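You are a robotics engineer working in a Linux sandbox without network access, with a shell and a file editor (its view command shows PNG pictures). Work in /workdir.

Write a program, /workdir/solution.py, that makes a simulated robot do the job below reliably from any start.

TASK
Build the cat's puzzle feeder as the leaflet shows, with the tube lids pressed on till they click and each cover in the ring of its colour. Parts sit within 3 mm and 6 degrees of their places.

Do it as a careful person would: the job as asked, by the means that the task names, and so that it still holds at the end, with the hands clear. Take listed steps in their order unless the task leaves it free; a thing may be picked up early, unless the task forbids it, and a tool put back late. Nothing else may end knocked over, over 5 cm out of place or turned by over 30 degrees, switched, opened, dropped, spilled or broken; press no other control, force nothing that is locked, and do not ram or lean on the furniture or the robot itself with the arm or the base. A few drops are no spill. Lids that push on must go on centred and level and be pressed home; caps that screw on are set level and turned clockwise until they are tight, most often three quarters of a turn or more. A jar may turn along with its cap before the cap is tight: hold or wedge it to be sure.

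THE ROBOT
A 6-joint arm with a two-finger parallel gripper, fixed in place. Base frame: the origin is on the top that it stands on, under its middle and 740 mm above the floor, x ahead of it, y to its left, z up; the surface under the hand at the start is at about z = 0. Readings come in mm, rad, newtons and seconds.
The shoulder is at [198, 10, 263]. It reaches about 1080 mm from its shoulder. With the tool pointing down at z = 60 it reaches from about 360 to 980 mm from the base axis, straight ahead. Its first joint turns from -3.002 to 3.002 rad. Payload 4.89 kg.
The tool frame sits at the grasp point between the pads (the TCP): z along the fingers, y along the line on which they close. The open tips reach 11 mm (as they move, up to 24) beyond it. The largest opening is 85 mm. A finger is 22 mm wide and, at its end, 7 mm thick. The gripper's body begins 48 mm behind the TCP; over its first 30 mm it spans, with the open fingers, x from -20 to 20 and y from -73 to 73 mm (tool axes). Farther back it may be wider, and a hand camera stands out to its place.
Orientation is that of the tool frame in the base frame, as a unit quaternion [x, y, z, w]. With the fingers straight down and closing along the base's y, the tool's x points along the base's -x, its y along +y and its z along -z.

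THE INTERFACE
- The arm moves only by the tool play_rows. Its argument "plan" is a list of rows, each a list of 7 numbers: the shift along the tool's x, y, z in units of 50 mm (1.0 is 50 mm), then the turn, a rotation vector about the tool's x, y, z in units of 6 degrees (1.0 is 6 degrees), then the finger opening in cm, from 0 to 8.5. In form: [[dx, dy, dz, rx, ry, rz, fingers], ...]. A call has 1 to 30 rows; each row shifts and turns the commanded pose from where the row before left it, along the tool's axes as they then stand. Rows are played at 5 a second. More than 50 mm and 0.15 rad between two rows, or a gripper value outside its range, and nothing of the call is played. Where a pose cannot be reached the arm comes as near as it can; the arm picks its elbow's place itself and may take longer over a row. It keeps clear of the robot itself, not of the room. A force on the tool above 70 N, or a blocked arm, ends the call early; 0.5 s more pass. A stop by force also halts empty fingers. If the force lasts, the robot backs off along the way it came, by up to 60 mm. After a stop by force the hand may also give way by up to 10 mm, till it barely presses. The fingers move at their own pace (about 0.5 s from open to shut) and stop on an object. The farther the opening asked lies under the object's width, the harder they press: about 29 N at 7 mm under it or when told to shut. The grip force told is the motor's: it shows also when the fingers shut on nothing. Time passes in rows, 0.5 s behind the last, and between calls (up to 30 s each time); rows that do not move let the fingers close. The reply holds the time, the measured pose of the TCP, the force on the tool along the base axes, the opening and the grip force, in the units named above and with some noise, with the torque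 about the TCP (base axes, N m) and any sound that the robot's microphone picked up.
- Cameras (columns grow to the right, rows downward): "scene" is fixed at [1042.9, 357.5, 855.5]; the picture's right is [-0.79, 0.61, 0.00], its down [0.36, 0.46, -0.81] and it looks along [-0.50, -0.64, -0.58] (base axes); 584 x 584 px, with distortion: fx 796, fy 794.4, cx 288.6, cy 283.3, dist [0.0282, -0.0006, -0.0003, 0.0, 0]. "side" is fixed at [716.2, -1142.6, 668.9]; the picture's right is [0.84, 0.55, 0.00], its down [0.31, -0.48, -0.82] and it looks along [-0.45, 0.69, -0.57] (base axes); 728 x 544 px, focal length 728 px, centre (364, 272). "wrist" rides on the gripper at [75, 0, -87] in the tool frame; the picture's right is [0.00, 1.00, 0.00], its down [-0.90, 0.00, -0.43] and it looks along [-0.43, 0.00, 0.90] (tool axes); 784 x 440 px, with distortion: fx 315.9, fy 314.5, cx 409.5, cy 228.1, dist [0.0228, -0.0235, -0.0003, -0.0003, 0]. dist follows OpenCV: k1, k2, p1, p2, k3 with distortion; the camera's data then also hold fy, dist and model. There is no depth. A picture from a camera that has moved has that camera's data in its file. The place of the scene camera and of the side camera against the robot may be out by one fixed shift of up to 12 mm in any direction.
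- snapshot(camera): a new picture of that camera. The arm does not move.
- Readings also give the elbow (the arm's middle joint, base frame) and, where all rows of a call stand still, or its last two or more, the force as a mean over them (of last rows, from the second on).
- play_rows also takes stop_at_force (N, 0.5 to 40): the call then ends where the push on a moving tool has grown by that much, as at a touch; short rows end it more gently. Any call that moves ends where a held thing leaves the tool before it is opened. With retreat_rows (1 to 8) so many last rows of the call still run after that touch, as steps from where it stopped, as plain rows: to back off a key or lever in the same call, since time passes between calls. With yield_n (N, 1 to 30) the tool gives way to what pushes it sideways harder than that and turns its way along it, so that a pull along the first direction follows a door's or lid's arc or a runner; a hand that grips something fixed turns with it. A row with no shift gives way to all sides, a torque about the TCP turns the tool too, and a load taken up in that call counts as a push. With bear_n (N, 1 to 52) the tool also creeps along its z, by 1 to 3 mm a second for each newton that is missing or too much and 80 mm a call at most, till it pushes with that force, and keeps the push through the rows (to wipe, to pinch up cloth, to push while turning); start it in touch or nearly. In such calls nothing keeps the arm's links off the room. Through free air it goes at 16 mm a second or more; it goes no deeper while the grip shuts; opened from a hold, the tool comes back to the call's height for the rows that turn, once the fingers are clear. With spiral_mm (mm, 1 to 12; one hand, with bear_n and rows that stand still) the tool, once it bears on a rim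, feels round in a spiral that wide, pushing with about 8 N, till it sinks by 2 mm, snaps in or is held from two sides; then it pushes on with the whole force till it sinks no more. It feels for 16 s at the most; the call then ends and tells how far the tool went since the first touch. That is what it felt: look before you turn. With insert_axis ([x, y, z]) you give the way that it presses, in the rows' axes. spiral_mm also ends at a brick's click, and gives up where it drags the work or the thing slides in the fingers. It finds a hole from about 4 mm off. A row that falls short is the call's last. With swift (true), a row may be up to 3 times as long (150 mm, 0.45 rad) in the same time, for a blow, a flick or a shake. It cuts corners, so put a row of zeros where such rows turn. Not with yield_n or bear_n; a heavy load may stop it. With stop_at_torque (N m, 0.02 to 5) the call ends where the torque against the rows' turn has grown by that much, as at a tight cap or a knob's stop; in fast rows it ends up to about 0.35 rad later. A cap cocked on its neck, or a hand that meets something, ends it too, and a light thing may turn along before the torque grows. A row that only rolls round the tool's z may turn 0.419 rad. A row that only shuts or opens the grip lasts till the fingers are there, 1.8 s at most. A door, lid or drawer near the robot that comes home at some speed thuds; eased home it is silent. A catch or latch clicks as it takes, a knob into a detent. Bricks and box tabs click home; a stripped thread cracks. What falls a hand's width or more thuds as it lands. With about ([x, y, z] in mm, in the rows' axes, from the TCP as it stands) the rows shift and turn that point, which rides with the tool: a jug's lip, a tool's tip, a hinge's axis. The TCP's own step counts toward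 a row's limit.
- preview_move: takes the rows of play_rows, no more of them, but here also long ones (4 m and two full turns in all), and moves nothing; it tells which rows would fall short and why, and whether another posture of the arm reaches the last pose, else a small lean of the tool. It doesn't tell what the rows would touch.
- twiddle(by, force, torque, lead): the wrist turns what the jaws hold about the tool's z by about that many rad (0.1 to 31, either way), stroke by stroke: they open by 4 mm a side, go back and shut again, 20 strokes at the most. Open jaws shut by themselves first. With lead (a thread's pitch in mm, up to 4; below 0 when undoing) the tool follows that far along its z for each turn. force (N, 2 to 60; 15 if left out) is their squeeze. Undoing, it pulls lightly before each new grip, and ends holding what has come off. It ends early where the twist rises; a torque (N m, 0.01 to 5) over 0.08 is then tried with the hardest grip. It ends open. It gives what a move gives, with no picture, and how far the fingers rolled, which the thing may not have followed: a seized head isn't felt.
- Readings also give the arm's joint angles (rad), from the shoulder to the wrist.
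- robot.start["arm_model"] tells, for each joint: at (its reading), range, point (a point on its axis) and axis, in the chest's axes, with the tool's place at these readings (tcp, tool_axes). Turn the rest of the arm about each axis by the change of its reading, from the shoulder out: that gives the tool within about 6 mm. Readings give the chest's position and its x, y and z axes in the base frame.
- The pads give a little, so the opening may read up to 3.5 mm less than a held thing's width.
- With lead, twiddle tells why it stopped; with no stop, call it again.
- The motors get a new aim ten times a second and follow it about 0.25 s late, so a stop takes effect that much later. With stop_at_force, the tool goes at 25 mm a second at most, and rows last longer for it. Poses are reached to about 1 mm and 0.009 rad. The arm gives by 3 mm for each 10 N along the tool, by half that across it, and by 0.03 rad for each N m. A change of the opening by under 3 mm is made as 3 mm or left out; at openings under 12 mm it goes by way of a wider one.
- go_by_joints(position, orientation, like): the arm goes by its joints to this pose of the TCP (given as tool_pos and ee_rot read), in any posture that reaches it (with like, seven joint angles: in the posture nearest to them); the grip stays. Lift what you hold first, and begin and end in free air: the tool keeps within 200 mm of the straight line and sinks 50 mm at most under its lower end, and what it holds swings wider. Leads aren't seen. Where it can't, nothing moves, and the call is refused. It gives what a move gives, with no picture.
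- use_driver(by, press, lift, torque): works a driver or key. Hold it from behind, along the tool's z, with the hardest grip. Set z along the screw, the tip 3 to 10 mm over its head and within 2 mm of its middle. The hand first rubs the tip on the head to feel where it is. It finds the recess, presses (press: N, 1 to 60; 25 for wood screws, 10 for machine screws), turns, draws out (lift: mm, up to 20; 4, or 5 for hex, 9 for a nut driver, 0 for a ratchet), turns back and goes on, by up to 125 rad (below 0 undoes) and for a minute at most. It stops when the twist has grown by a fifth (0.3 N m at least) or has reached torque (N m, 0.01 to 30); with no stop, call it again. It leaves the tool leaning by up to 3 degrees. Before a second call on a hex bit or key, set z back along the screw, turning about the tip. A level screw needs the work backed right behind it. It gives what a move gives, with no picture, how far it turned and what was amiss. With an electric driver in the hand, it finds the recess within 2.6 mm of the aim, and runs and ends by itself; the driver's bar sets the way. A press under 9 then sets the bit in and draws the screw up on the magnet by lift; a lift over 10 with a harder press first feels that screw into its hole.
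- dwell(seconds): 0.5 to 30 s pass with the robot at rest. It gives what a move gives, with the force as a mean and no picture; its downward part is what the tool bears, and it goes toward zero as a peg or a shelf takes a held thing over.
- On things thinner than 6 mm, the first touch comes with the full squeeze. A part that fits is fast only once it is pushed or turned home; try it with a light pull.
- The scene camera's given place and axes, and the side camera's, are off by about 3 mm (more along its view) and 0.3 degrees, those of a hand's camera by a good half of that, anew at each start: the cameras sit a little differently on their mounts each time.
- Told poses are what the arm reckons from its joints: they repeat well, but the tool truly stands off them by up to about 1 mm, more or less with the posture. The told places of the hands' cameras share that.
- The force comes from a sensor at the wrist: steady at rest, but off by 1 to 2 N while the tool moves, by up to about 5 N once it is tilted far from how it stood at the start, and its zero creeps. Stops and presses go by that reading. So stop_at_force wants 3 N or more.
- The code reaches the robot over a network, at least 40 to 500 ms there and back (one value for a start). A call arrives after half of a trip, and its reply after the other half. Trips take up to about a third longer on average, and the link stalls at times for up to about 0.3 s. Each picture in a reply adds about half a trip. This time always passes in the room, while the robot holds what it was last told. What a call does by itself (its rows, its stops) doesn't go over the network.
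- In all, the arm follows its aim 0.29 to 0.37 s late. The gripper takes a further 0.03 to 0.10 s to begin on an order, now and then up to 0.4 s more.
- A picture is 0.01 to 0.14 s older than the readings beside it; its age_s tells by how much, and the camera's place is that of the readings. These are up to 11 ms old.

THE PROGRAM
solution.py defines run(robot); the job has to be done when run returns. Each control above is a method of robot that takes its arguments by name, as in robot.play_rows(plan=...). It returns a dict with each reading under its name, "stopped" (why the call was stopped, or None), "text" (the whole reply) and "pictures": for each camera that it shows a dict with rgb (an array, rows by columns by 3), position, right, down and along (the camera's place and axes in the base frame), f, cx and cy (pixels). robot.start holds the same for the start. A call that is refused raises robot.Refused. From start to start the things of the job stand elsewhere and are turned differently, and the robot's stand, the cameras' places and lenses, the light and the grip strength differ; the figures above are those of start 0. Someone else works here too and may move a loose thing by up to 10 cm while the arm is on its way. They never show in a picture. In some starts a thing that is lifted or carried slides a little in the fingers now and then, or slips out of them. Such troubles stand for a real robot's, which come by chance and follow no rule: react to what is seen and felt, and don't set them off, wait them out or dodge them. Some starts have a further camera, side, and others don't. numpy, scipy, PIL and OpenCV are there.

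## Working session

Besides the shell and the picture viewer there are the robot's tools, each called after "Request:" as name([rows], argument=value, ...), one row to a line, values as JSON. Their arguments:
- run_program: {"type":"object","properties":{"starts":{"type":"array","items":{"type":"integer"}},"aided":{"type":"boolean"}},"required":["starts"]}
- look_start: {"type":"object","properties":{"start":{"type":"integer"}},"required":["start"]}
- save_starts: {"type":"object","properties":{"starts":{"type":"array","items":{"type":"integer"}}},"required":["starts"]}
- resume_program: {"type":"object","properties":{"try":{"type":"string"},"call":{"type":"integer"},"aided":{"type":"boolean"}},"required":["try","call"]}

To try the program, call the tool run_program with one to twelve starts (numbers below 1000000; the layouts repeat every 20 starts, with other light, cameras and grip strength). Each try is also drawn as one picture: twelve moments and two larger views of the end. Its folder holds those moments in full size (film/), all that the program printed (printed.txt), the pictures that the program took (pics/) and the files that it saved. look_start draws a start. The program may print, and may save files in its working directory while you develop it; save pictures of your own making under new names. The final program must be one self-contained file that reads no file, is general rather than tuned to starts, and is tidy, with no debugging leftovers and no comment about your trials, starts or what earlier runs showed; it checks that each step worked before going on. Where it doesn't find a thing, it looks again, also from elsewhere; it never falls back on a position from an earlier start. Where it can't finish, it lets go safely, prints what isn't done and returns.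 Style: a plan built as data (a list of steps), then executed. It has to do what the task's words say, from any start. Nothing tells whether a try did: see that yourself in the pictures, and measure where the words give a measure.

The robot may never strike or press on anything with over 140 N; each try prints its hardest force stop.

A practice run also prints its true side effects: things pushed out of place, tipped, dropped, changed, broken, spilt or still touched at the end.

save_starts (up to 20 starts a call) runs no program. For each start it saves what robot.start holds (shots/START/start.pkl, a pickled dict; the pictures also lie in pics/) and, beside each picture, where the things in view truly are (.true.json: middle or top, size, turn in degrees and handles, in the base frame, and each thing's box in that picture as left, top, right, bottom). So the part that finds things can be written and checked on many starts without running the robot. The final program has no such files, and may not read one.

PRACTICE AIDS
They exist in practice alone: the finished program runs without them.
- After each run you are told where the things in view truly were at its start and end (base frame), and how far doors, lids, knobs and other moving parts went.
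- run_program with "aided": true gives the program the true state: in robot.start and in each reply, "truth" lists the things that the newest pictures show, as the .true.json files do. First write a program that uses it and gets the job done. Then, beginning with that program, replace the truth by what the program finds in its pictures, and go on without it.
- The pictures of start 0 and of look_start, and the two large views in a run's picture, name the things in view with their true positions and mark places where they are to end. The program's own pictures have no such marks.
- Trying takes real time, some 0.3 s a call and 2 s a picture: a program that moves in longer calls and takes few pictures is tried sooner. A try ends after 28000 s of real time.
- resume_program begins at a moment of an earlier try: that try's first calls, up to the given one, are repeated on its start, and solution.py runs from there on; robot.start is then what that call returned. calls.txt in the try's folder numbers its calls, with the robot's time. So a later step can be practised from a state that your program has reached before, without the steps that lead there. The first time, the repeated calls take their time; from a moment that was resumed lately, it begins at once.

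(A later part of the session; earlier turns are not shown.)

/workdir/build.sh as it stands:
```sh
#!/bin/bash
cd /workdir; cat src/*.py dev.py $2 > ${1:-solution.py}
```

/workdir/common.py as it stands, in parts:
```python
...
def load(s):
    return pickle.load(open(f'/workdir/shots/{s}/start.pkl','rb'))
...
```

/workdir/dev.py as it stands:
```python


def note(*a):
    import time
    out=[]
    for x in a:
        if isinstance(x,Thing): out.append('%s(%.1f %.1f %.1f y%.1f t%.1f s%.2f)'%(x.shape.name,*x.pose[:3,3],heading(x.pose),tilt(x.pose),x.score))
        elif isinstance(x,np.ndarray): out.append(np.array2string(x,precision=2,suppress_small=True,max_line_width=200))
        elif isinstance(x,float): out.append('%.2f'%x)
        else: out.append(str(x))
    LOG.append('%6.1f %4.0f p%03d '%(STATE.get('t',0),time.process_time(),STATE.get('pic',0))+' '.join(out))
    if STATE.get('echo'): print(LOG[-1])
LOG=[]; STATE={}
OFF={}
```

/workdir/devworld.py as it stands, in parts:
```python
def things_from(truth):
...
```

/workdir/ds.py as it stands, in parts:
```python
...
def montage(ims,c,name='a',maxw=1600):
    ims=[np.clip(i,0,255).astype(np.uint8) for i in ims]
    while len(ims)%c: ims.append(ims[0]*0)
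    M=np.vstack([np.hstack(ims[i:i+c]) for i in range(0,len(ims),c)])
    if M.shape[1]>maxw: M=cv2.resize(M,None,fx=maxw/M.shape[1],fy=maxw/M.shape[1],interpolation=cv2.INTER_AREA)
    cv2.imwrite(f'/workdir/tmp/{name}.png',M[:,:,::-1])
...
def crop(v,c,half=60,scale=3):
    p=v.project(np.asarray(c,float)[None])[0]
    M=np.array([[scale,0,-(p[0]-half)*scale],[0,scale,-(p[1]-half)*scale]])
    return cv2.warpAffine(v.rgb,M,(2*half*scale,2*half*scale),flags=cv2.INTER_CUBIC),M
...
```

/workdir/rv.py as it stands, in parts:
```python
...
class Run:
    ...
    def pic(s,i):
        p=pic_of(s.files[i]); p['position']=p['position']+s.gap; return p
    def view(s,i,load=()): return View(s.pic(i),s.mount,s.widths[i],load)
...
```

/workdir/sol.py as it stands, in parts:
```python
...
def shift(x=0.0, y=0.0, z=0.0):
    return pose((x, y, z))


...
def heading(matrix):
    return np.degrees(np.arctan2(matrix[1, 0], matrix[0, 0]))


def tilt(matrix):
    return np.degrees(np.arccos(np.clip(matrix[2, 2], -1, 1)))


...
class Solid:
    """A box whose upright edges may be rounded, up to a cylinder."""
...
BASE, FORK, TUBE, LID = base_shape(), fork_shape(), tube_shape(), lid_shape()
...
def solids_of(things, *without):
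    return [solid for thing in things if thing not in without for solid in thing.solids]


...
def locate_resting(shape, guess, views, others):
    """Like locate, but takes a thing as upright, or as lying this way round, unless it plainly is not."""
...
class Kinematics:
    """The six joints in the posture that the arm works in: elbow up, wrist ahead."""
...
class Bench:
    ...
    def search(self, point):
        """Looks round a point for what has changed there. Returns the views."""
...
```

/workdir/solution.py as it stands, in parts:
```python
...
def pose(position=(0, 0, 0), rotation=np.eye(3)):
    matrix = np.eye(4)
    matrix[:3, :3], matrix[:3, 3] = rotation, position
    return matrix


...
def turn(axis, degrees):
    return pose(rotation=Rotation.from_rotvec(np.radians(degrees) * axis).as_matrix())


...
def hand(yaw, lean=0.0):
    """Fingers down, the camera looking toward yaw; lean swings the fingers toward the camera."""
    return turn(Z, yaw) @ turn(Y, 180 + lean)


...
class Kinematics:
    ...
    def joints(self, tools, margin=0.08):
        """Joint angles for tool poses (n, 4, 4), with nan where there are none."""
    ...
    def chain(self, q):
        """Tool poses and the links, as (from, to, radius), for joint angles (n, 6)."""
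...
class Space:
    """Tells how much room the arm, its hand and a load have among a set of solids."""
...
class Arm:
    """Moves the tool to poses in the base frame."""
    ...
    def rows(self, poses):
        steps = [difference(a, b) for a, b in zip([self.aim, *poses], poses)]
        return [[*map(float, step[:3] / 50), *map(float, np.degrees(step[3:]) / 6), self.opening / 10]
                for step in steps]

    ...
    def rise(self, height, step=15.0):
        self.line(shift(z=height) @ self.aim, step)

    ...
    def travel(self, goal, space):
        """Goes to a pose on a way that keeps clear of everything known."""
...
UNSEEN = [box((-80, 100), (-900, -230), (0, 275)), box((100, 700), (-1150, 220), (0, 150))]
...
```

```bash
cd /workdir && cat > e6.py <<'E'

def run(robot):
    import pickle
    arm=Arm(robot); arm.rise(60,30)
    sp=Space(arm.kinematics,UNSEEN,85)
    arm.travel(pose((450,-300,330))@hand(-90),sp)
    free=Space(arm.kinematics,[],55)
    rng=np.random.default_rng(1); out=[]
    while len(out)<700:
        r=rng.uniform(230,470); a=np.radians(rng.uniform(-85,25))
        T=pose((60+r*np.cos(a),r*np.sin(a),rng.uniform(25,200)))@turn(Z,rng.uniform(0,360))@turn(Y,180+rng.uniform(0,1)**2*80)@turn(Z,rng.choice([0,180,rng.uniform(0,360)]))
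        q=arm.kinematics.joints(np.array([arm.aim,T]),margin=0.0)
        if np.isnan(q).any(): continue
        room=free.room(q[1:])[0]
        if room<-15 or (room>30 and q[1,2]<2.55 and rng.uniform()<0.85): continue
        qs=np.linspace(q[0],q[1],21)[1:]
        poses=list(arm.kinematics.chain(qs)[0])
        try: t=robot.preview_move(plan=arm.rows(poses))['text']
        except robot.Refused as e: t='REF '+str(e)
        out.append((qs,T,room,t))
    pickle.dump(out,open('prev.pkl','wb'))
    print(out[0][3][:300])
E
./build.sh solution.py e6.py; python3 - <<'E'
import cv2,glob,numpy as np
fs=sorted(glob.glob('/workdir/runs/019_start17/pics/*_wrist.png'),key=lambda f:int(f.split('/')[-1].split('_')[0]))
ims=[cv2.imread(fs[i]) for i in (2,3,72,73)]
cv2.imwrite('/workdir/tmp/a.png',np.vstack([np.hstack(ims[:2]),np.hstack(ims[2:])]))
E
head -14 runs/019_start17/log.txt | cut -c1-250
```

```text
  41.6    7 p009 found base base(315.2 -552.5 0.1 y100.6 t0.0 s0.84)
  41.6   10 p009 found board board(344.4 -836.4 0.2 y90.0 t0.0 s0.80) board(362.1 -232.7 -0.4 y90.4 t0.0 s0.79)
  41.6   25 p009 found leaflet leaflet(47.7 -573.5 3.4 y97.9 t0.0 s0.60)
  41.6   27 p009 found green cover green cover(534.2 -914.5 0.3 y-0.2 t0.9 s0.70)
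  41.6   29 p009 found red cover red cover(388.2 -751.2 6.6 y0.3 t0.5 s0.82)
  41.6   31 p009 found blue cover blue cover(502.0 -768.5 0.2 y0.7 t0.3 s0.79)
  41.6   34 p009 found lid lid(399.1 -295.5 12.4 y-0.0 t1.1 s0.86) lid(431.9 -85.3 6.4 y0.1 t18.3 s0.81) lid(484.5 -417.1 0.1 y-0.0 t1.1 s0.80)
  41.6   40 p009 found fork fork(304.2 -806.2 6.6 y90.1 t0.2 s0.72) fork(304.2 -866.1 6.4 y90.1 t0.2 s0.70) fork(170.8 -875.9 0.1 y72.5 t0.2 s0.69) fork(138.6 -932.2 0.4 y61.2 t0.3 s0.67)
  41.6   90 p009 found tube tube(369.7 15.6 2.1 y-171.5 t77.6 s0.56) tube(322.8 -233.5 5.8 y-90.8 t1.7 s0.52) tube(323.5 -323.2 6.6 y-90.2 t2.5 s0.49)
 102.9   91 p015 measure base(315.2 -552.5 0.1 y100.6 t0.0 s0.84) base(315.3 -552.4 0.1 y100.6 t0.0 s0.87) 6
 102.9   91 p015 mount [0.54 0.31 0.77] [-0.22  0.25 -0.06] 6
 102.9   92 p015 STEP fork 1 1
 115.7   92 p017 measure fork(304.2 -806.2 6.6 y90.1 t0.2 s0.72) fork(304.4 -805.4 6.0 y90.5 t0.0 s0.76) 2
 115.7   92 p017 confirms 0.76 0.94
```

View /workdir/tmp/a.png

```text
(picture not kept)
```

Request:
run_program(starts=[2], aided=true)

```text
start 2: the program ran to its end; ended at 276 s after 702 calls; force stops 0; side effects: none; picture: runs/020_start2/film.png
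truly, at the start (base frame, mm): puzzle feeder base middle [321.0, -598.0, 12.0], turned 91.0 degrees; bamboo fork middle [134.0, -952.0, 58.0], turned 138.0 degrees; bamboo fork middle [305.0, -915.0, 64.0], turned 90.0 degrees; bamboo fork middle [305.0, -855.0, 64.0], turned 90.0 degrees; bamboo fork middle [224.0, -812.0, 58.0], turned -150.0 degrees; treat tube middle [317.0, -381.0, 45.0], turned 91.0 degrees; treat tube middle [316.0, -293.0, 45.0], turned 91.0 degrees; treat tube middle [246.0, -371.0, 39.0], turned 38.0 degrees; blue well cover middle [557.0, -596.0, 20.0], turned -119.0 degrees; red well cover middle [389.0, -800.0, 26.0], turned 90.0 degrees; green well cover middle [608.0, -783.0, 20.0], turned -68.0 degrees; tube lid middle [452.0, -374.0, 16.0], turned -16.0 degrees; tube lid middle [435.0, -296.0, 19.0], turned -20.0 degrees; tube lid middle [323.0, -156.0, 16.0], turned -156.0 degrees; puzzle feeder leaflet middle [42.0, -587.0, 133.0], turned 85.0 degrees; feeder tube board middle [354.0, -292.0, 6.0], turned 91.0 degrees
truly, at the end (base frame, mm): puzzle feeder base middle [321.0, -598.0, 12.0], turned 91.0 degrees; bamboo fork middle [134.0, -952.0, 58.0], turned 138.0 degrees; bamboo fork middle [305.0, -915.0, 64.0], turned 90.0 degrees; bamboo fork middle [305.0, -855.0, 64.0], turned 90.0 degrees; bamboo fork middle [224.0, -812.0, 58.0], turned -150.0 degrees; treat tube middle [317.0, -381.0, 45.0], turned 91.0 degrees; treat tube middle [316.0, -293.0, 45.0], turned 91.0 degrees; treat tube middle [246.0, -371.0, 39.0], turned 38.0 degrees; blue well cover middle [557.0, -596.0, 20.0], turned -119.0 degrees; red well cover middle [389.0, -800.0, 26.0], turned 90.0 degrees; green well cover middle [608.0, -783.0, 20.0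], turned -68.0 degrees; tube lid middle [452.0, -374.0, 16.0], turned -16.0 degrees; tube lid middle [435.0, -296.0, 19.0], turned -20.0 degrees; tube lid middle [323.0, -156.0, 16.0], turned -156.0 degrees; feeder tube board middle [354.0, -292.0, 6.0], turned 91.0 degrees; teal t-shirt middle [293.0, -21.0, 34.0], its own corners (two of the hem, then the upper outer ends) [[293.0, 48.0, 2.0], [293.0, -9.0, 1.0], [199.0, -50.0, 1.0], [375.0, 38.0, 5.0]], the middle of its top edge [288.0, -112.0, 2.0], 21% lying open
every row is in reach
```

```bash
cd /workdir && export OMP_NUM_THREADS=1 OPENBLAS_NUM_THREADS=1 && ./build.sh solution.py devrun.py && ./build.sh sol.py && cat > t35.py <<'E'
import pickle,re,numpy as np,collections
from sol import *
np.set_printoptions(precision=2,suppress=True,linewidth=170)
O=pickle.load(open('runs/020_start2/prev.pkl','rb'))
K=Kinematics(pickle.load(open('runs/019_start2/model.pkl','rb')))
free=Space(K,[],55)
print(collections.Counter(re.sub(r'[\d.]+','#',o[3])[:110] for o in O).most_common(8))
bad=[];good=[]
for qs,T,room,t in O:
    m=re.search(r'row (\d+)',t)
    if 'every row' in t: good+=list(qs[-3:])
    elif m:
        i=int(m.group(1))-1; bad.append((qs[i],'body' in t,t)); good+=list(qs[max(i-2,0):i])
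print(len(bad),len(good))
B=np.array([b[0] for b in bad]); G=np.array(good)
rb=free.room(B); rg=free.room(G)
for b,r in sorted(zip(bad,rb),key=lambda x:-x[1])[:25]: print(b[0],round(r,1),b[1],b[2][:90].replace('\n',' '))
pickle.dump((B,G),open('tmp/self.pkl','wb'))
E
python3 t35.py
```

```text
[('every row is in reach', 591), ("would fall short: row # (row #: the arm would meet the robot's body; short by # mm and # rad; no clear posture", 55), ("would fall short: row #, # (row #: the arm would meet the robot's body; short by # mm and # rad; no clear post", 29), ("would fall short: row #, #, #, # (row #: the arm would meet the robot's body; short by # mm and # rad; no clea", 8), ("would fall short: row #, #, #, #, # (row #: the arm would meet the robot's body; short by # mm and # rad; no c", 5), ("would fall short: row #, #, #, #, #, #, # (row #: the arm would meet the robot's body; short by # mm and # rad", 4), ("would fall short: row #, #, #, #, #, # (row #: the arm would meet the robot's body; short by # mm and # rad; n", 3), ("would fall short: row #, # (row #: the arm would meet the robot's body; short by # mm and # rad; another postu", 2)]
109 1991
[-2.05 -0.54  2.79  2.22  1.11  1.49] 35.7 True would fall short: row 20 (row 20: the arm would meet the robot's body; short by 3.0 mm and
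[-2.05  0.09  2.81  2.88  1.48 -0.4 ] 35.7 True would fall short: row 19, 20 (row 19: the arm would meet the robot's body; short by 5.0 mm
[-2.    0.26  2.44  1.86  1.04 -0.71] 35.7 True would fall short: row 14, 15, 16, 17, 18, 19, 20 (row 14: the arm would meet the robot's b
[-1.97 -0.36  2.48  1.81  1.14  0.15] 35.7 True would fall short: row 14, 15, 16, 17, 18, 19, 20 (row 14: the arm would meet the robot's b
[-1.96  0.11  2.71  2.23  0.94  0.71] 35.7 True would fall short: row 19, 20 (row 19: the arm would meet the robot's body; short by 6.0 mm
[-1.95  0.52  2.    1.39  1.36  0.15] 35.7 True would fall short: row 17, 18, 19, 20 (row 17: the arm would meet the robot's body; short b
[-1.94  0.38  2.27  2.09  0.85 -1.52] 35.7 True would fall short: row 14, 15, 16, 17, 18, 19, 20 (row 14: the arm would meet the robot's b
[-1.94  0.42  2.18  1.75  0.78  0.5 ] 35.7 True would fall short: row 17, 18, 19, 20 (row 17: the arm would meet the robot's body; short b
[-1.93  0.49  2.33  2.57  0.89  1.09] 35.7 True would fall short: row 17, 18, 19, 20 (row 17: the arm would meet the robot's body; short b
[-1.93  0.21  2.53  2.47  0.9  -1.18] 35.7 True would fall short: row 19, 20 (row 19: the arm would meet the robot's body; short by 10.0 m
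[-1.93 -0.01  2.52  1.78  0.66 -2.03] 35.7 True would fall short: row 17, 18, 19, 20 (row 17: the arm would meet the robot's body; short b
[-1.93  0.01  2.52  2.02  0.8  -0.89] 35.7 True would fall short: row 16, 17, 18, 19, 20 (row 16: the arm would meet the robot's body; sho
[-1.93 -0.2   2.55  2.18  1.19 -1.51] 35.7 True would fall short: row 16, 17, 18, 19, 20 (row 16: the arm would meet the robot's body; sho
[-1.92  0.1   2.37  1.83  1.14  0.46] 35.7 True would fall short: row 11, 12, 13, 14, 15, 16, 17, 18, 19, 20 (row 11: the arm would meet t
[-1.91  0.08  2.37  2.21  0.79  1.03] 35.7 True would fall short: row 14, 15, 16, 17, 18, 19, 20 (row 14: the arm would meet the robot's b
[-1.9  -0.12  2.53  2.23  1.49  0.47] 35.7 True would fall short: row 16, 17, 18, 19, 20 (row 16: the arm would meet the robot's body; sho
[-1.9  -0.    2.58  2.59  0.98  1.45] 35.7 True would fall short: row 17, 18, 19, 20 (row 17: the arm would meet the robot's body; short b
[-1.89 -0.04  2.39  2.    1.32  1.26] 35.7 True would fall short: row 15, 16, 17, 18, 19, 20 (row 15: the arm would meet the robot's body;
[-1.89  0.27  2.53  2.36  1.11 -2.23] 35.7 True would fall short: row 19, 20 (row 19: the arm would meet the robot's body; short by 5.0 mm
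[-1.88  0.2   2.54  2.63  1.15  1.45] 35.7 True would fall short: row 19, 20 (row 19: the arm would meet the robot's body; short by 7.0 mm
[-1.87  0.11  2.45  2.13  1.42  0.37] 35.7 True would fall short: row 16, 17, 18, 19, 20 (row 16: the arm would meet the robot's body; sho
[-1.83 -0.54  2.81  2.17  1.31 -1.48] 35.7 True would fall short: row 20 (row 20: the arm would meet the robot's body; short by 11.0 mm an
[-1.56 -0.5   2.79  2.27  1.44 -0.89] 35.7 True would fall short: row 19, 20 (row 19: the arm would meet the robot's body; short by 6.0 mm
[-1.27 -0.26  2.81  2.53  1.58 -0.2 ] 35.6 True would fall short: row 20 (row 20: the arm would meet the robot's body; short by 14.0 mm an
[-1.15  0.41  2.8   3.79  1.95 -2.25] 35.6 True would fall short: row 19, 20 (row 19: the arm would meet the robot's body; short by 6.0 mm
```

```bash
cd /workdir && export OMP_NUM_THREADS=1 OPENBLAS_NUM_THREADS=1 && cat > t36.py <<'E'
import pickle,re,numpy as np,collections
from sol import *
np.set_printoptions(precision=2,suppress=True,linewidth=170)
B,G=pickle.load(open('tmp/self.pkl','rb'))
K=Kinematics(pickle.load(open('runs/019_start2/model.pkl','rb')))
free=Space(K,[],55)
rb=free.room(B); rg=free.room(G)
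print('good q1 min',np.sort(G[:,0])[:12]); print('good q3 max',np.sort(G[:,2])[-12:])
print('bad by q1',np.sort(B[B[:,0]<-1.7,0]))
m=(B[:,0]>-1.8)&(rb>0)
print(m.sum(), 'q3 of rest',np.sort(B[m,2]))
m2=m&(B[:,2]<2.76)
tools=K.chain(B[m2])[0]
for q,r,T in zip(B[m2],rb[m2],tools): print(q,round(r,1),T[:3,3].round(),T[:3,2])
for lo in (2.6,2.65,2.7,2.74,2.78,2.82): 
    g=(G[:,2]>=lo)&(G[:,2]<lo+0.04)&(rg>0); b=(B[:,2]>=lo)&(B[:,2]<lo+0.04)&(rb>0)&(B[:,0]>-1.8); print(lo,g.sum(),b.sum())
E
python3 t36.py
```

```text
good q1 min [-2.16 -2.1  -2.08 -2.04 -2.03 -2.03 -2.03 -2.02 -2.01 -2.   -1.99 -1.99]
good q3 max [2.78 2.78 2.78 2.78 2.79 2.79 2.79 2.79 2.79 2.79 2.79 2.79]
bad by q1 [-2.09 -2.05 -2.05 -2.03 -2.01 -2.   -2.   -1.97 -1.96 -1.96 -1.95 -1.95 -1.94 -1.94 -1.94 -1.93 -1.93 -1.93 -1.93 -1.93 -1.92 -1.92 -1.91 -1.91 -1.91 -1.9  -1.9  -1.89
 -1.89 -1.89 -1.89 -1.88 -1.88 -1.87 -1.87 -1.86 -1.83 -1.83 -1.81 -1.81 -1.81 -1.79 -1.77 -1.76 -1.75 -1.72]
64 q3 of rest [2.07 2.32 2.52 2.56 2.58 2.61 2.61 2.62 2.68 2.72 2.74 2.74 2.74 2.75 2.77 2.78 2.79 2.79 2.79 2.79 2.79 2.79 2.8  2.8  2.8  2.8  2.8  2.8  2.8  2.8  2.8  2.8  2.8
 2.8  2.8  2.8  2.8  2.8  2.8  2.81 2.81 2.81 2.81 2.81 2.81 2.81 2.81 2.81 2.81 2.81 2.82 2.82 2.82 2.82 2.82 2.82 2.83 2.83 2.83 2.83 2.83 2.83 2.83 2.83]
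[-1.47  0.01  2.74  2.57  1.55  0.12] 7.0 [ 219. -193.   70.] [ 0.    0.18 -0.98]
[-1.1  -0.28  2.61  1.44  1.    0.41] 14.2 [329.  57. 197.] [ 0.18  0.83 -0.53]
[ 0.47  0.61  2.56  3.27  2.65 -1.68] 25.1 [401.  84. 115.] [ 0.44 -0.77 -0.47]
[ 0.4   1.03  2.72  4.01  2.45 -1.9 ] 2.3 [335.  60.  35.] [ 0.45 -0.65 -0.62]
[-1.06  0.17  2.61  2.5   2.38 -0.99] 2.6 [ 151. -245.  124.] [-0.72 -0.18 -0.66]
[-1.12  0.84  2.58  4.3   2.29 -2.5 ] 17.4 [ 218. -382.  132.] [-0.34 -0.81 -0.48]
[-1.09  0.94  2.32  3.94  2.67  0.8 ] 19.3 [ 195. -431.  102.] [-0.65 -0.67 -0.35]
[-1.13  0.86  2.52  3.98  1.24  2.52] 0.4 [ 442. -308.   26.] [ 0.53 -0.34 -0.78]
[-0.4   0.67  2.07  1.99  2.6   1.17] 25.4 [ 405. -226.   75.] [-0.66 -0.65 -0.38]
[0.1  0.86 2.62 4.32 2.63 0.66] 15.5 [414. -40. 166.] [ 0.46 -0.83 -0.33]
[-1.35  0.94  2.74  4.66  0.7  -2.19] 12.7 [ 443. -248.  171.] [ 0.86 -0.35 -0.37]
[-0.11  1.01  2.68  4.42  1.79 -0.06] 15.9 [455.  38.  44.] [ 0.62 -0.29 -0.73]
[-1.47  0.89  2.75  4.14  1.08 -0.71] 14.0 [ 342. -304.   47.] [ 0.51 -0.37 -0.78]
[-1.28  0.52  2.74  3.47  2.21 -1.92] 7.1 [ 138. -296.   74.] [-0.52 -0.34 -0.78]
2.6 206 3
2.65 189 1
2.7 155 2
2.74 106 4
2.78 17 41
2.82 0 8
```

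```bash
cd /workdir && export OMP_NUM_THREADS=1 OPENBLAS_NUM_THREADS=1 && cat > t36.py <<'E'
import pickle,re,numpy as np,collections
from sol import *
np.set_printoptions(precision=0,suppress=True,linewidth=170)
B,G=pickle.load(open('tmp/self.pkl','rb'))
K=Kinematics(pickle.load(open('runs/019_start2/model.pkl','rb')))
for name,Q in (('bad',B[(B[:,0]<-1.7)&(B[:,2]<2.77)][:16]),('good',G[G[:,0]<-1.93][:12])):
    T,L=K.chain(Q); print(name)
    for i in range(len(Q)): print('%.2f'%Q[i,0],'elbow',L[2][0][i],'wrist',L[2][1][i],'centre',L[6][0][i],'tcp',T[i,:3,3])
E
python3 t36.py
```

```text
bad
-1.94 elbow [ 30. -97. 676.] wrist [   6. -158.  289.] centre [  87. -298.  305.] tcp [ 110. -295.   44.]
-1.91 elbow [ -34. -287.  562.] wrist [  -9. -216.  178.] centre [  64. -347.  197.] tcp [ 239. -420.   17.]
-2.00 elbow [  21. -102.  674.] wrist [ -48. -254.  319.] centre [  25. -376.  257.] tcp [ 215. -278.  105.]
-1.93 elbow [ 65.  -7. 688.] wrist [ -13. -216.  366.] centre [  60. -344.  330.] tcp [ 264. -322.  166.]
-1.91 elbow [  11. -162.  653.] wrist [ -41. -311.  294.] centre [  40. -447.  291.] tcp [ 143. -427.   51.]
-2.00 elbow [ 40. -61. 683.] wrist [ -57. -277.  370.] centre [  19. -406.  316.] tcp [ 139. -266.  129.]
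-1.86 elbow [  30. -125.  668.] wrist [   1. -223.  290.] centre [  94. -355.  310.] tcp [  94. -356.   48.]
-1.81 elbow [ 52. -63. 683.] wrist [  23. -183.  311.] centre [ 126. -248.  217.] tcp [317. -75. 169.]
-1.90 elbow [ 83.  46. 685.] wrist [  -1. -201.  393.] centre [  85. -338.  394.] tcp [ 121. -301.  137.]
-1.89 elbow [  25. -127.  667.] wrist [  -7. -224.  288.] centre [  79. -359.  301.] tcp [ 110. -350.   41.]
-1.93 elbow [ 96.  75. 680.] wrist [  -1. -184.  402.] centre [  76. -321.  402.] tcp [ 182. -313.  163.]
-1.97 elbow [124. 135. 661.] wrist [  -4. -172.  455.] centre [  66. -311.  441.] tcp [ 195. -285.  214.]
-1.92 elbow [ 53. -41. 686.] wrist [ -30. -272.  381.] centre [  51. -398.  336.] tcp [ 202. -303.  144.]
-1.91 elbow [ 55. -35. 687.] wrist [ -29. -272.  385.] centre [  44. -404.  376.] tcp [ 232. -426.  195.]
-2.01 elbow [   0. -144.  658.] wrist [ -51. -254.  285.] centre [  23. -365.  211.] tcp [ 242. -277.   96.]
-1.94 elbow [  10. -149.  658.] wrist [ -58. -321.  312.] centre [  14. -449.  272.] tcp [ 213. -415.  105.]
good
-2.04 elbow [193. 247. 582.] wrist [ 29. -78. 437.] centre [  96. -222.  462.] tcp [ 116. -249.  202.]
-2.10 elbow [214. 250. 571.] wrist [ 31. -64. 424.] centre [  89. -212.  450.] tcp [ 108. -242.  190.]
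-2.16 elbow [236. 250. 559.] wrist [ 34. -52. 410.] centre [  83. -203.  436.] tcp [ 101. -235.  177.]
-1.95 elbow [ 58. -25. 687.] wrist [   7. -153.  320.] centre [  79. -291.  331.] tcp [ 196. -320.   99.]
-2.00 elbow [ 56. -27. 687.] wrist [   5. -135.  314.] centre [  70. -276.  324.] tcp [ 191. -314.   95.]
-1.96 elbow [117. 120. 667.] wrist [  15. -129.  382.] centre [  91. -271.  381.] tcp [ 143. -235.  127.]
-2.02 elbow [126. 122. 665.] wrist [  14. -114.  372.] centre [  82. -259.  370.] tcp [ 139. -224.  117.]
-1.98 elbow [ 58. -23. 687.] wrist [  12. -129.  313.] centre [  89. -270.  336.] tcp [  94. -281.   74.]
-1.93 elbow [ 55. -34. 687.] wrist [   6. -161.  319.] centre [  88. -300.  338.] tcp [ 109. -305.   77.]
-1.99 elbow [ 52. -35. 686.] wrist [   4. -142.  312.] centre [  77. -284.  331.] tcp [  99. -292.   70.]
-1.97 elbow [141. 172. 643.] wrist [  20. -113.  403.] centre [  98. -255.  422.] tcp [  93. -251.  160.]
-1.96 elbow [136. 168. 646.] wrist [  15. -132.  424.] centre [  95. -272.  442.] tcp [  92. -267.  181.]
```

View /workdir/start0/pics/000_scene.png

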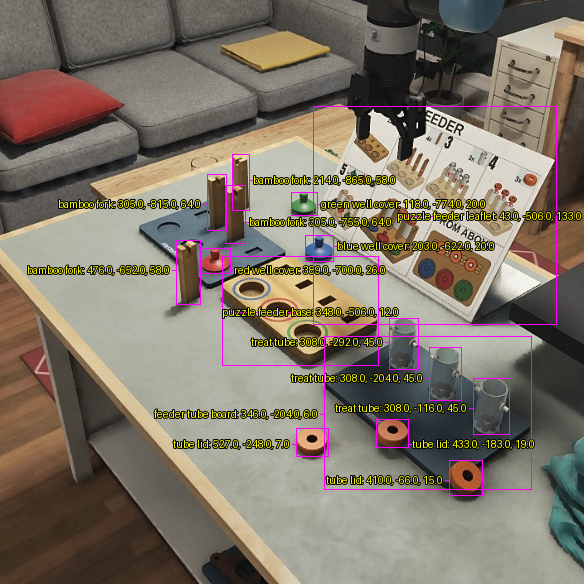

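```bash
cd /workdir && export OMP_NUM_THREADS=1 OPENBLAS_NUM_THREADS=1 && grep -n "tube" runs/019_start7/log.txt | cut -c1-200 | head -16; cat devworld.py; cat t28.py; python3 - <<'E'
import pickle
S=pickle.load(open('runs/019_start7/state.pkl','rb'))
print(S[45]['truth'] if not isinstance(S[45]['truth'],dict) else {k:str(v)[:600] for k,v in S[45]['truth'].items()})
E
```

```text
9:  38.0   51 p009 found tube tube(189.4 -231.4 0.9 y-32.5 t1.7 s0.45) tube(306.6 -265.7 6.2 y-15.9 t1.4 s0.43) tube(478.5 -465.4 -0.1 y30.5 t0.7 s0.37)
72: 255.9   62 p043 STEP tube 1 1
73: 264.1   63 p045 measure tube(478.5 -465.4 -0.1 y30.5 t0.7 s0.37) tube(479.3 -464.8 -1.7 y38.3 t0.0 s0.39) 2
75: 264.1   63 p045 grip tube(479.3 -464.8 -1.7 y38.3 t0.0 s0.39) lean 0.00 rel 0.00 hold [ 0.    0.   78.38]
84: 297.6   65 p050 measure tube(297.7 -623.5 54.1 y-85.8 t0.0 s0.39) tube(305.8 -617.9 51.1 y-83.8 t0.0 s0.25) 2
86: 308.6   66 p053 measure tube(297.7 -623.5 54.1 y-85.8 t0.0 s0.39) tube(300.1 -619.4 55.3 y-85.9 t0.0 s0.07) 3
87: 308.6   66 p053 TROUBLE tube 1 is not in its seat
92: 333.5   73 p057 found tube
93: 333.5   75 p057 audit tube 1 tube(298.3 -620.9 50.9 y96.2 t0.0 s0.22)
94: 333.5   77 p057 audit tube 2 tube(294.7 -553.7 60.0 y170.1 t18.3 s0.15)
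95: 333.5   79 p057 audit tube 3 tube(293.1 -504.6 59.1 y170.6 t13.2 s0.19)
114: 383.3   85 p066 measure tube(189.4 -231.4 0.9 y-32.5 t1.7 s0.45) tube(189.6 -230.4 -0.0 y-35.6 t0.0 s0.45) 5
115: 383.3   86 p066 measure tube(306.6 -265.7 6.2 y-15.9 t1.4 s0.43) tube(306.0 -265.8 6.5 y-89.5 t0.0 s0.44) 6
116: 383.3  111 p066 found tube tube(370.7 17.2 13.6 y173.2 t90.3 s0.46)
117: 383.3  111 p066 STEP tube 1 2
118: 422.6  112 p068 measure tube(306.0 -265.8 6.5 y-89.5 t0.0 s0.44) tube(307.0 -265.1 5.5 y-90.0 t0.0 s0.68) 2
def things_from(truth):
    out=[]
    for t in truth:
        n=t['name']
        if 'size' not in t:
            out.append(Thing(Shape('cloth',[cylinder(100,0,50),cylinder(60,0,110)],np.zeros((0,5,3))),shift(*t['centre'][:2]))); continue
        sh={'puzzle feeder base':BASE,'bamboo fork':FORK,'treat tube':TUBE,'tube lid':LID,'puzzle feeder leaflet':LEAFLET}.get(n) or (BOARD if 'board' in n else COVERS[n.split()[0]])
        P=shift(*t['centre'])@turn(Z,t['yaw'])
        if t['tilt']>60: P=P@turn(X,90)
        P=P@shift(z=-t['size'][2]/2)
        if t['tilt']==0: P[2,3]=t['foot_top_z'][0]
        out.append(Thing(sh,P))
    return out
from rv import *
import sys
ims=[]
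for a in sys.argv[1:]:
    n,s,p=map(int,a.split(':')); r=Run(n,s); v=r.view(p); st=r.state[p]
    sh={x.name:x for x in STOCK}[st['hold'][0]]; P=v.tool@st['hold'][1]
    im,M=crop(v,Thing(sh,P).middle,95,2.5) if False else crop(v,Thing(sh,P).middle,90,3)
    ims.append(im.clip(0,255))
montage(ims,3)
[{'name': 'puzzle feeder base', 'centre': [334.0, -558.0, 12.0], 'size': [250.0, 160.0, 24.0], 'yaw': 94.0, 'tilt': 0, 'foot_top_z': [0.0, 24.0]}, {'name': 'bamboo fork', 'centre': [293.0, -529.0, 64.0], 'size': [16.0, 30.0, 115.0], 'yaw': 93.0, 'tilt': 0, 'foot_top_z': [6.0, 121.0]}, {'name': 'bamboo fork', 'centre': [289.0, -468.0, 64.0], 'size': [16.0, 30.0, 115.0], 'yaw': 93.0, 'tilt': 0, 'foot_top_z': [6.0, 121.0]}, {'name': 'bamboo fork', 'centre': [296.0, -591.0, 64.0], 'size': [16.0, 30.0, 115.0], 'yaw': 94.0, 'tilt': 0, 'foot_top_z': [6.0, 121.0]}, {'name': 'bamboo fork', 'centre': [301.0, -653.0, 64.0], 'size': [16.0, 30.0, 115.0], 'yaw': 94.0, 'tilt': 0, 'foot_top_z': [6.0, 121.0]}, {'name': 'treat tube', 'centre': [479.0, -466.0, 64.0], 'size': [59.0, 38.0, 78.0], 'yaw': 85.0, 'tilt': 0, 'foot_top_z': [25.0, 103.0]}, {'name': 'treat tube', 'centre': [307.0, -265.0, 45.0], 'size': [59.0, 38.0, 78.0], 'yaw': 90.0, 'tilt': 0, 'foot_top_z': [6.0, 84.0]}, {'name': 'treat tube', 'centre': [190.0, -229.0, 39.0], 'size': [59.0, 38.0, 78.0], 'yaw': -32.0, 'tilt': 0, 'foot_top_z': [0.0, 78.0]}, {'name': 'blue well cover', 'centre': [476.0, -791.0, 20.0], 'size': [54.0, 54.0, 40.0], 'yaw': 49.0, 'tilt': 0, 'foot_top_z': [0.0, 40.0]}, {'name': 'red well cover', 'centre': [389.0, -750.0, 26.0], 'size': [54.0, 54.0, 40.0], 'yaw': 90.0, 'tilt': 0, 'foot_top_z': [6.0, 46.0]}, {'name': 'green well cover', 'centre': [482.0, -626.0, 20.0], 'size': [54.0, 54.0, 40.0], 'yaw': 43.0, 'tilt':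 0, 'foot_top_z': [0.0, 40.0]}, {'name': 'tube lid', 'centre': [315.0, -369.0, 19.0], 'size': [44.0, 44.0, 13.0], 'yaw': -132.0, 'tilt': 0, 'foot_top_z': [12.0, 25.0]}, {'name': 'tube lid', 'centre': [371.0, -218.0, 19.0], 'size': [44.0, 44.0, 13.0], 'yaw': 173.0, 'tilt': 0, 'foot_top_z': [12.0, 25.0]}, {'name': 'tube lid', 'centre': [171.0, -69.0, 7.0], 'size': [44.0, 44.0, 13.0], 'yaw': 41.0, 'tilt': 0, 'foot_top_z': [0.0, 13.0]}, {'name': 'feeder tube board', 'centre': [345.0, -265.0, 6.0], 'size': [260.0, 180.0, 12.0], 'yaw': 90.0, 'tilt': 0, 'foot_top_z': [0.0, 12.0]}, {'name': 'feeder fork board', 'centre': [345.0, -835.0, 6.0], 'size': [260.0, 180.0, 12.0], 'yaw': 90.0, 'tilt': 0, 'foot_top_z': [0.0, 12.0]}]
```

```bash
cd /workdir && export OMP_NUM_THREADS=1 OPENBLAS_NUM_THREADS=1 && cat > t37.py <<'E'
from rv import *
r=Run(19,7); ims=[]
c=np.array([479,-466,55.])
for p in (44,45):
    v=r.view(p); ims.append(crop(v,c,90,3)[0])
v=r.view(46); ims.append(crop(v,c+25*Z,90,3)[0])
for p in (67,68):
    v=r.view(p); ims.append(crop(v,[307,-265,60],90,3)[0])
v=r.view(69); ims.append(crop(v,[307,-265,85],90,3)[0])
montage(ims,3)
E
python3 t37.py
```

```text
(no output)
```

View /workdir/tmp/a.png

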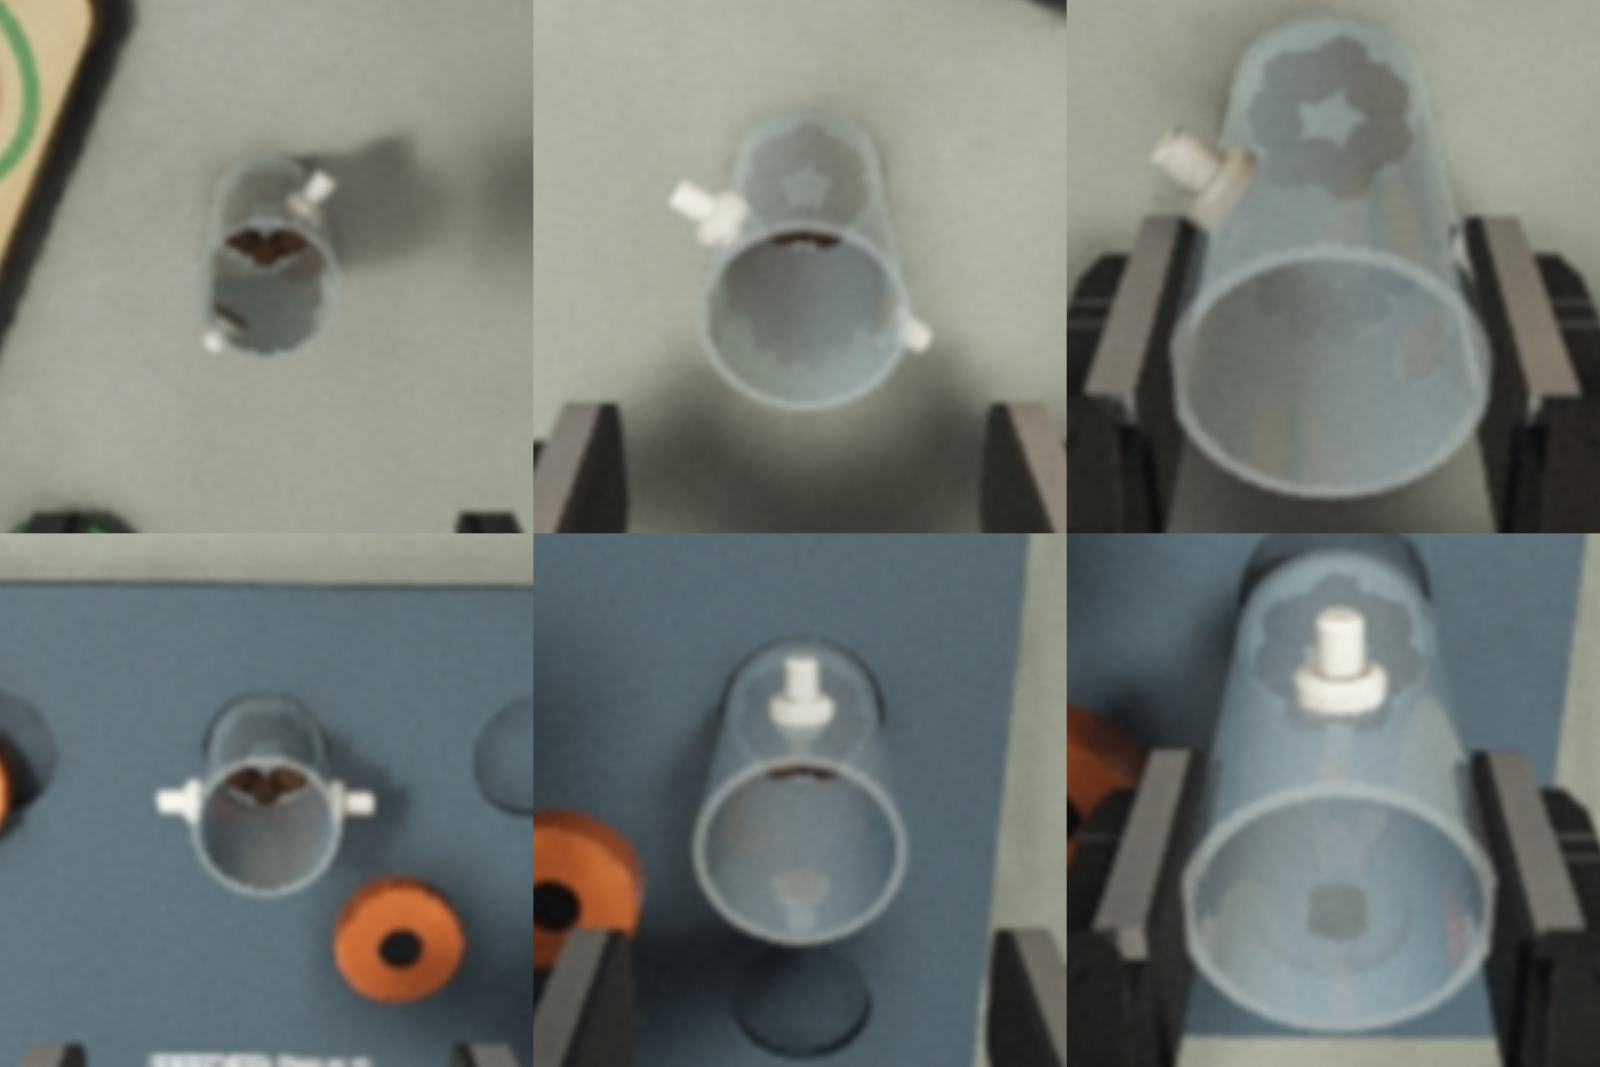

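```bash
cd /workdir && export OMP_NUM_THREADS=1 OPENBLAS_NUM_THREADS=1 && cat > tube_ds.py <<'E'
from rv import *
cases=[]
for d in sorted(glob.glob('runs/01[2-9]_start*')):
    n,s=int(d[5:8]),int(d.split('start')[1])
    if not os.path.exists(d+'/state.pkl'): continue
    try: r=Run(n,s)
    except Exception as e: continue
    for l in open(d+'/log.txt'):
        m=re.match(r'\s*[\d.]+\s+\d+ p(\d+) measure tube\((.*?) y.*tube\((.*?) y.*\) (\d)',l)
        if not m or int(m.group(4))<2: continue
        p,k=int(m.group(1)),int(m.group(4))
        if k>3 or p>=len(r.state) or not r.state[p].get('truth'): continue
        at=np.array(m.group(2).split(),float)
        T=things_from(r.state[p]['truth']); tt=[t for t in T if t.shape is TUBE and np.linalg.norm(t.pose[:3,3]-at)<8 and tilt(t.pose)<3]
        if not tt: continue
        ps=list(range(p-k+1,p+1))
        if np.linalg.norm(np.array(r.pic(p)['position'])-at)>330: continue
        cases.append(dict(n=n,s=s,ps=ps,true=tt[0].pose,others=[(x.pose,x.half,x.rounding) for x in solids_of(T,tt[0])]))
print(len(cases),sorted(set(c['s'] for c in cases)))
pickle.dump(cases,open('tmp/tube.pkl','wb'))
E
python3 tube_ds.py; cat > t38.py <<'E'
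from rv import *
import sys,time
C=pickle.load(open('tmp/tube.pkl','rb')); rng=np.random.default_rng(0); runs={}; E=[]
for i,c in enumerate(C):
    r=runs.get((c['n'],c['s'])) or Run(c['n'],c['s']); runs={(c['n'],c['s']):r}
    V=[r.view(p) for p in c['ps']]; others=[Solid(*x) for x in c['others']]
    g=shift(*rng.normal(0,1.5,3))@c['true']@turn(Z,rng.uniform(-90,90))
    f=locate_resting(TUBE,g,V,others)
    e=(heading(f.pose)-heading(c['true'])+90)%180-90; d=f.pose[:3,3]-c['true'][:3,3]
    E.append((abs(e),np.linalg.norm(d[:2]),abs(d[2]),f.score,tilt(f.pose)))
    if abs(e)>4 or np.linalg.norm(d)>3 or tilt(f.pose)>1: print(i,c['n'],c['s'],c['ps'],c['true'][2,3],'yaw %.0f'%e,d,'%.2f t%.0f'%(f.score,tilt(f.pose)))
E=np.array(E); print(len(E),np.median(E,0),np.percentile(E,90,axis=0))
E
time python3 t38.py
```

```text
200 [0, 1, 2, 3, 4, 5, 6, 7, 8, 9, 17]
8 12 0 [71, 72] 54.0 yaw -66 [-0.11  0.72  1.99] 0.43 t0
9 12 0 [76, 77] 54.0 yaw -64 [0.3  0.54 1.74] 0.44 t0
19 14 0 [68, 69] 54.0 yaw -2 [0.18 0.81 3.33] 0.52 t0
22 14 0 [99, 100] 54.0 yaw -70 [-0.18  0.28  0.92] 0.52 t0
31 14 1 [92, 93] 54.0 yaw -2 [0.37 0.93 3.13] 0.54 t0
32 14 1 [101, 102] 54.0 yaw 71 [0.52 0.72 2.66] 0.55 t0
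33 14 1 [103, 104] 54.0 yaw -63 [-0.01  1.11 -2.66] 0.42 t3
42 14 2 [81, 82] 54.0 yaw 62 [-0.26 -0.31  2.25] 0.43 t0
43 14 2 [92, 93] 54.0 yaw -7 [ 4.   -0.71  3.17] 0.31 t0
52 14 4 [63, 64] 0.0 yaw 1 [-2.34 -0.84 -2.25] 0.47 t0
60 14 4 [108, 109] 54.0 yaw 1 [-0.62  0.69  3.03] 0.57 t0
61 14 4 [122, 123] 54.0 yaw -1 [-0.49  1.58  3.02] 0.51 t0
62 14 4 [129, 130] 54.0 yaw -58 [-0.19 -0.23  0.32] 0.44 t0
63 14 4 [130, 131] 54.00000000000001 yaw -0 [-1.19  1.23  3.52] 0.61 t0
73 14 5 [100, 101] 54.0 yaw 12 [3.42 1.51 1.59] 0.28 t0
78 15 0 [1, 2] 54.0 yaw 1 [0.17 1.05 3.08] 0.41 t0
79 16 0 [1, 2] 54.0 yaw -1 [-0.36  0.87 -0.63] 0.52 t1
82 16 0 [4, 5] 54.0 yaw -0 [-0.59  3.06  2.26] 0.53 t0
85 16 0 [7, 8] 54.0 yaw -69 [ 0.3  -2.83 -3.36] 0.54 t0
86 16 0 [13, 14] 54.0 yaw -69 [-0.58 -0.85  4.16] 0.26 t0
98 18 0 [97, 98] 54.0 yaw 1 [-0.48  0.69  2.9 ] 0.52 t0
99 18 0 [98, 99] 54.0 yaw 2 [-0.61  2.38  2.02] 0.59 t1
107 18 1 [71, 72] 54.0 yaw 1 [ 1.25  3.69 -1.38] 0.42 t3
108 18 1 [82, 83] 54.0 yaw -52 [0.28 0.67 2.64] 0.50 t0
109 18 1 [83, 84] 54.0 yaw 1 [0.29 1.4  3.14] 0.56 t0
110 18 1 [84, 85] 54.0 yaw -1 [0.52 1.45 3.53] 0.56 t0
119 18 2 [72, 73] 54.0 yaw 1 [-0.53  0.18  3.78] 0.50 t0
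124 18 3 [56, 57] 54.0 yaw -53 [ 0.8  -0.23 -0.28] 0.60 t0
132 18 3 [91, 92] 54.0 yaw 11 [-1.58 -9.2   3.44] 0.27 t0
141 18 4 [67, 68] 54.0 yaw 0 [-0.22  1.16  3.24] 0.51 t0
143 18 4 [75, 76] 54.0 yaw -1 [0.17 1.64 3.44] 0.56 t0
145 18 4 [83, 84] 54.0 yaw -1 [-0.11  2.21  0.78] 0.58 t2
154 18 5 [68, 69] 54.0 yaw 65 [ 0.42 -3.22  4.9 ] 0.32 t0
155 18 5 [69, 70] 54.0 yaw -26 [-1.93 -7.28 -1.76] 0.26 t0
177 19 7 [44, 45] 0.0 yaw -49 [ 0.12  0.07 -1.33] 0.39 t0
200 [0.39 0.55 0.5  0.55 0.01] [2.06 1.29 2.66 0.66 0.02]
real	2m5.594s
user	2m5.955s
sys	0m0.733s
```

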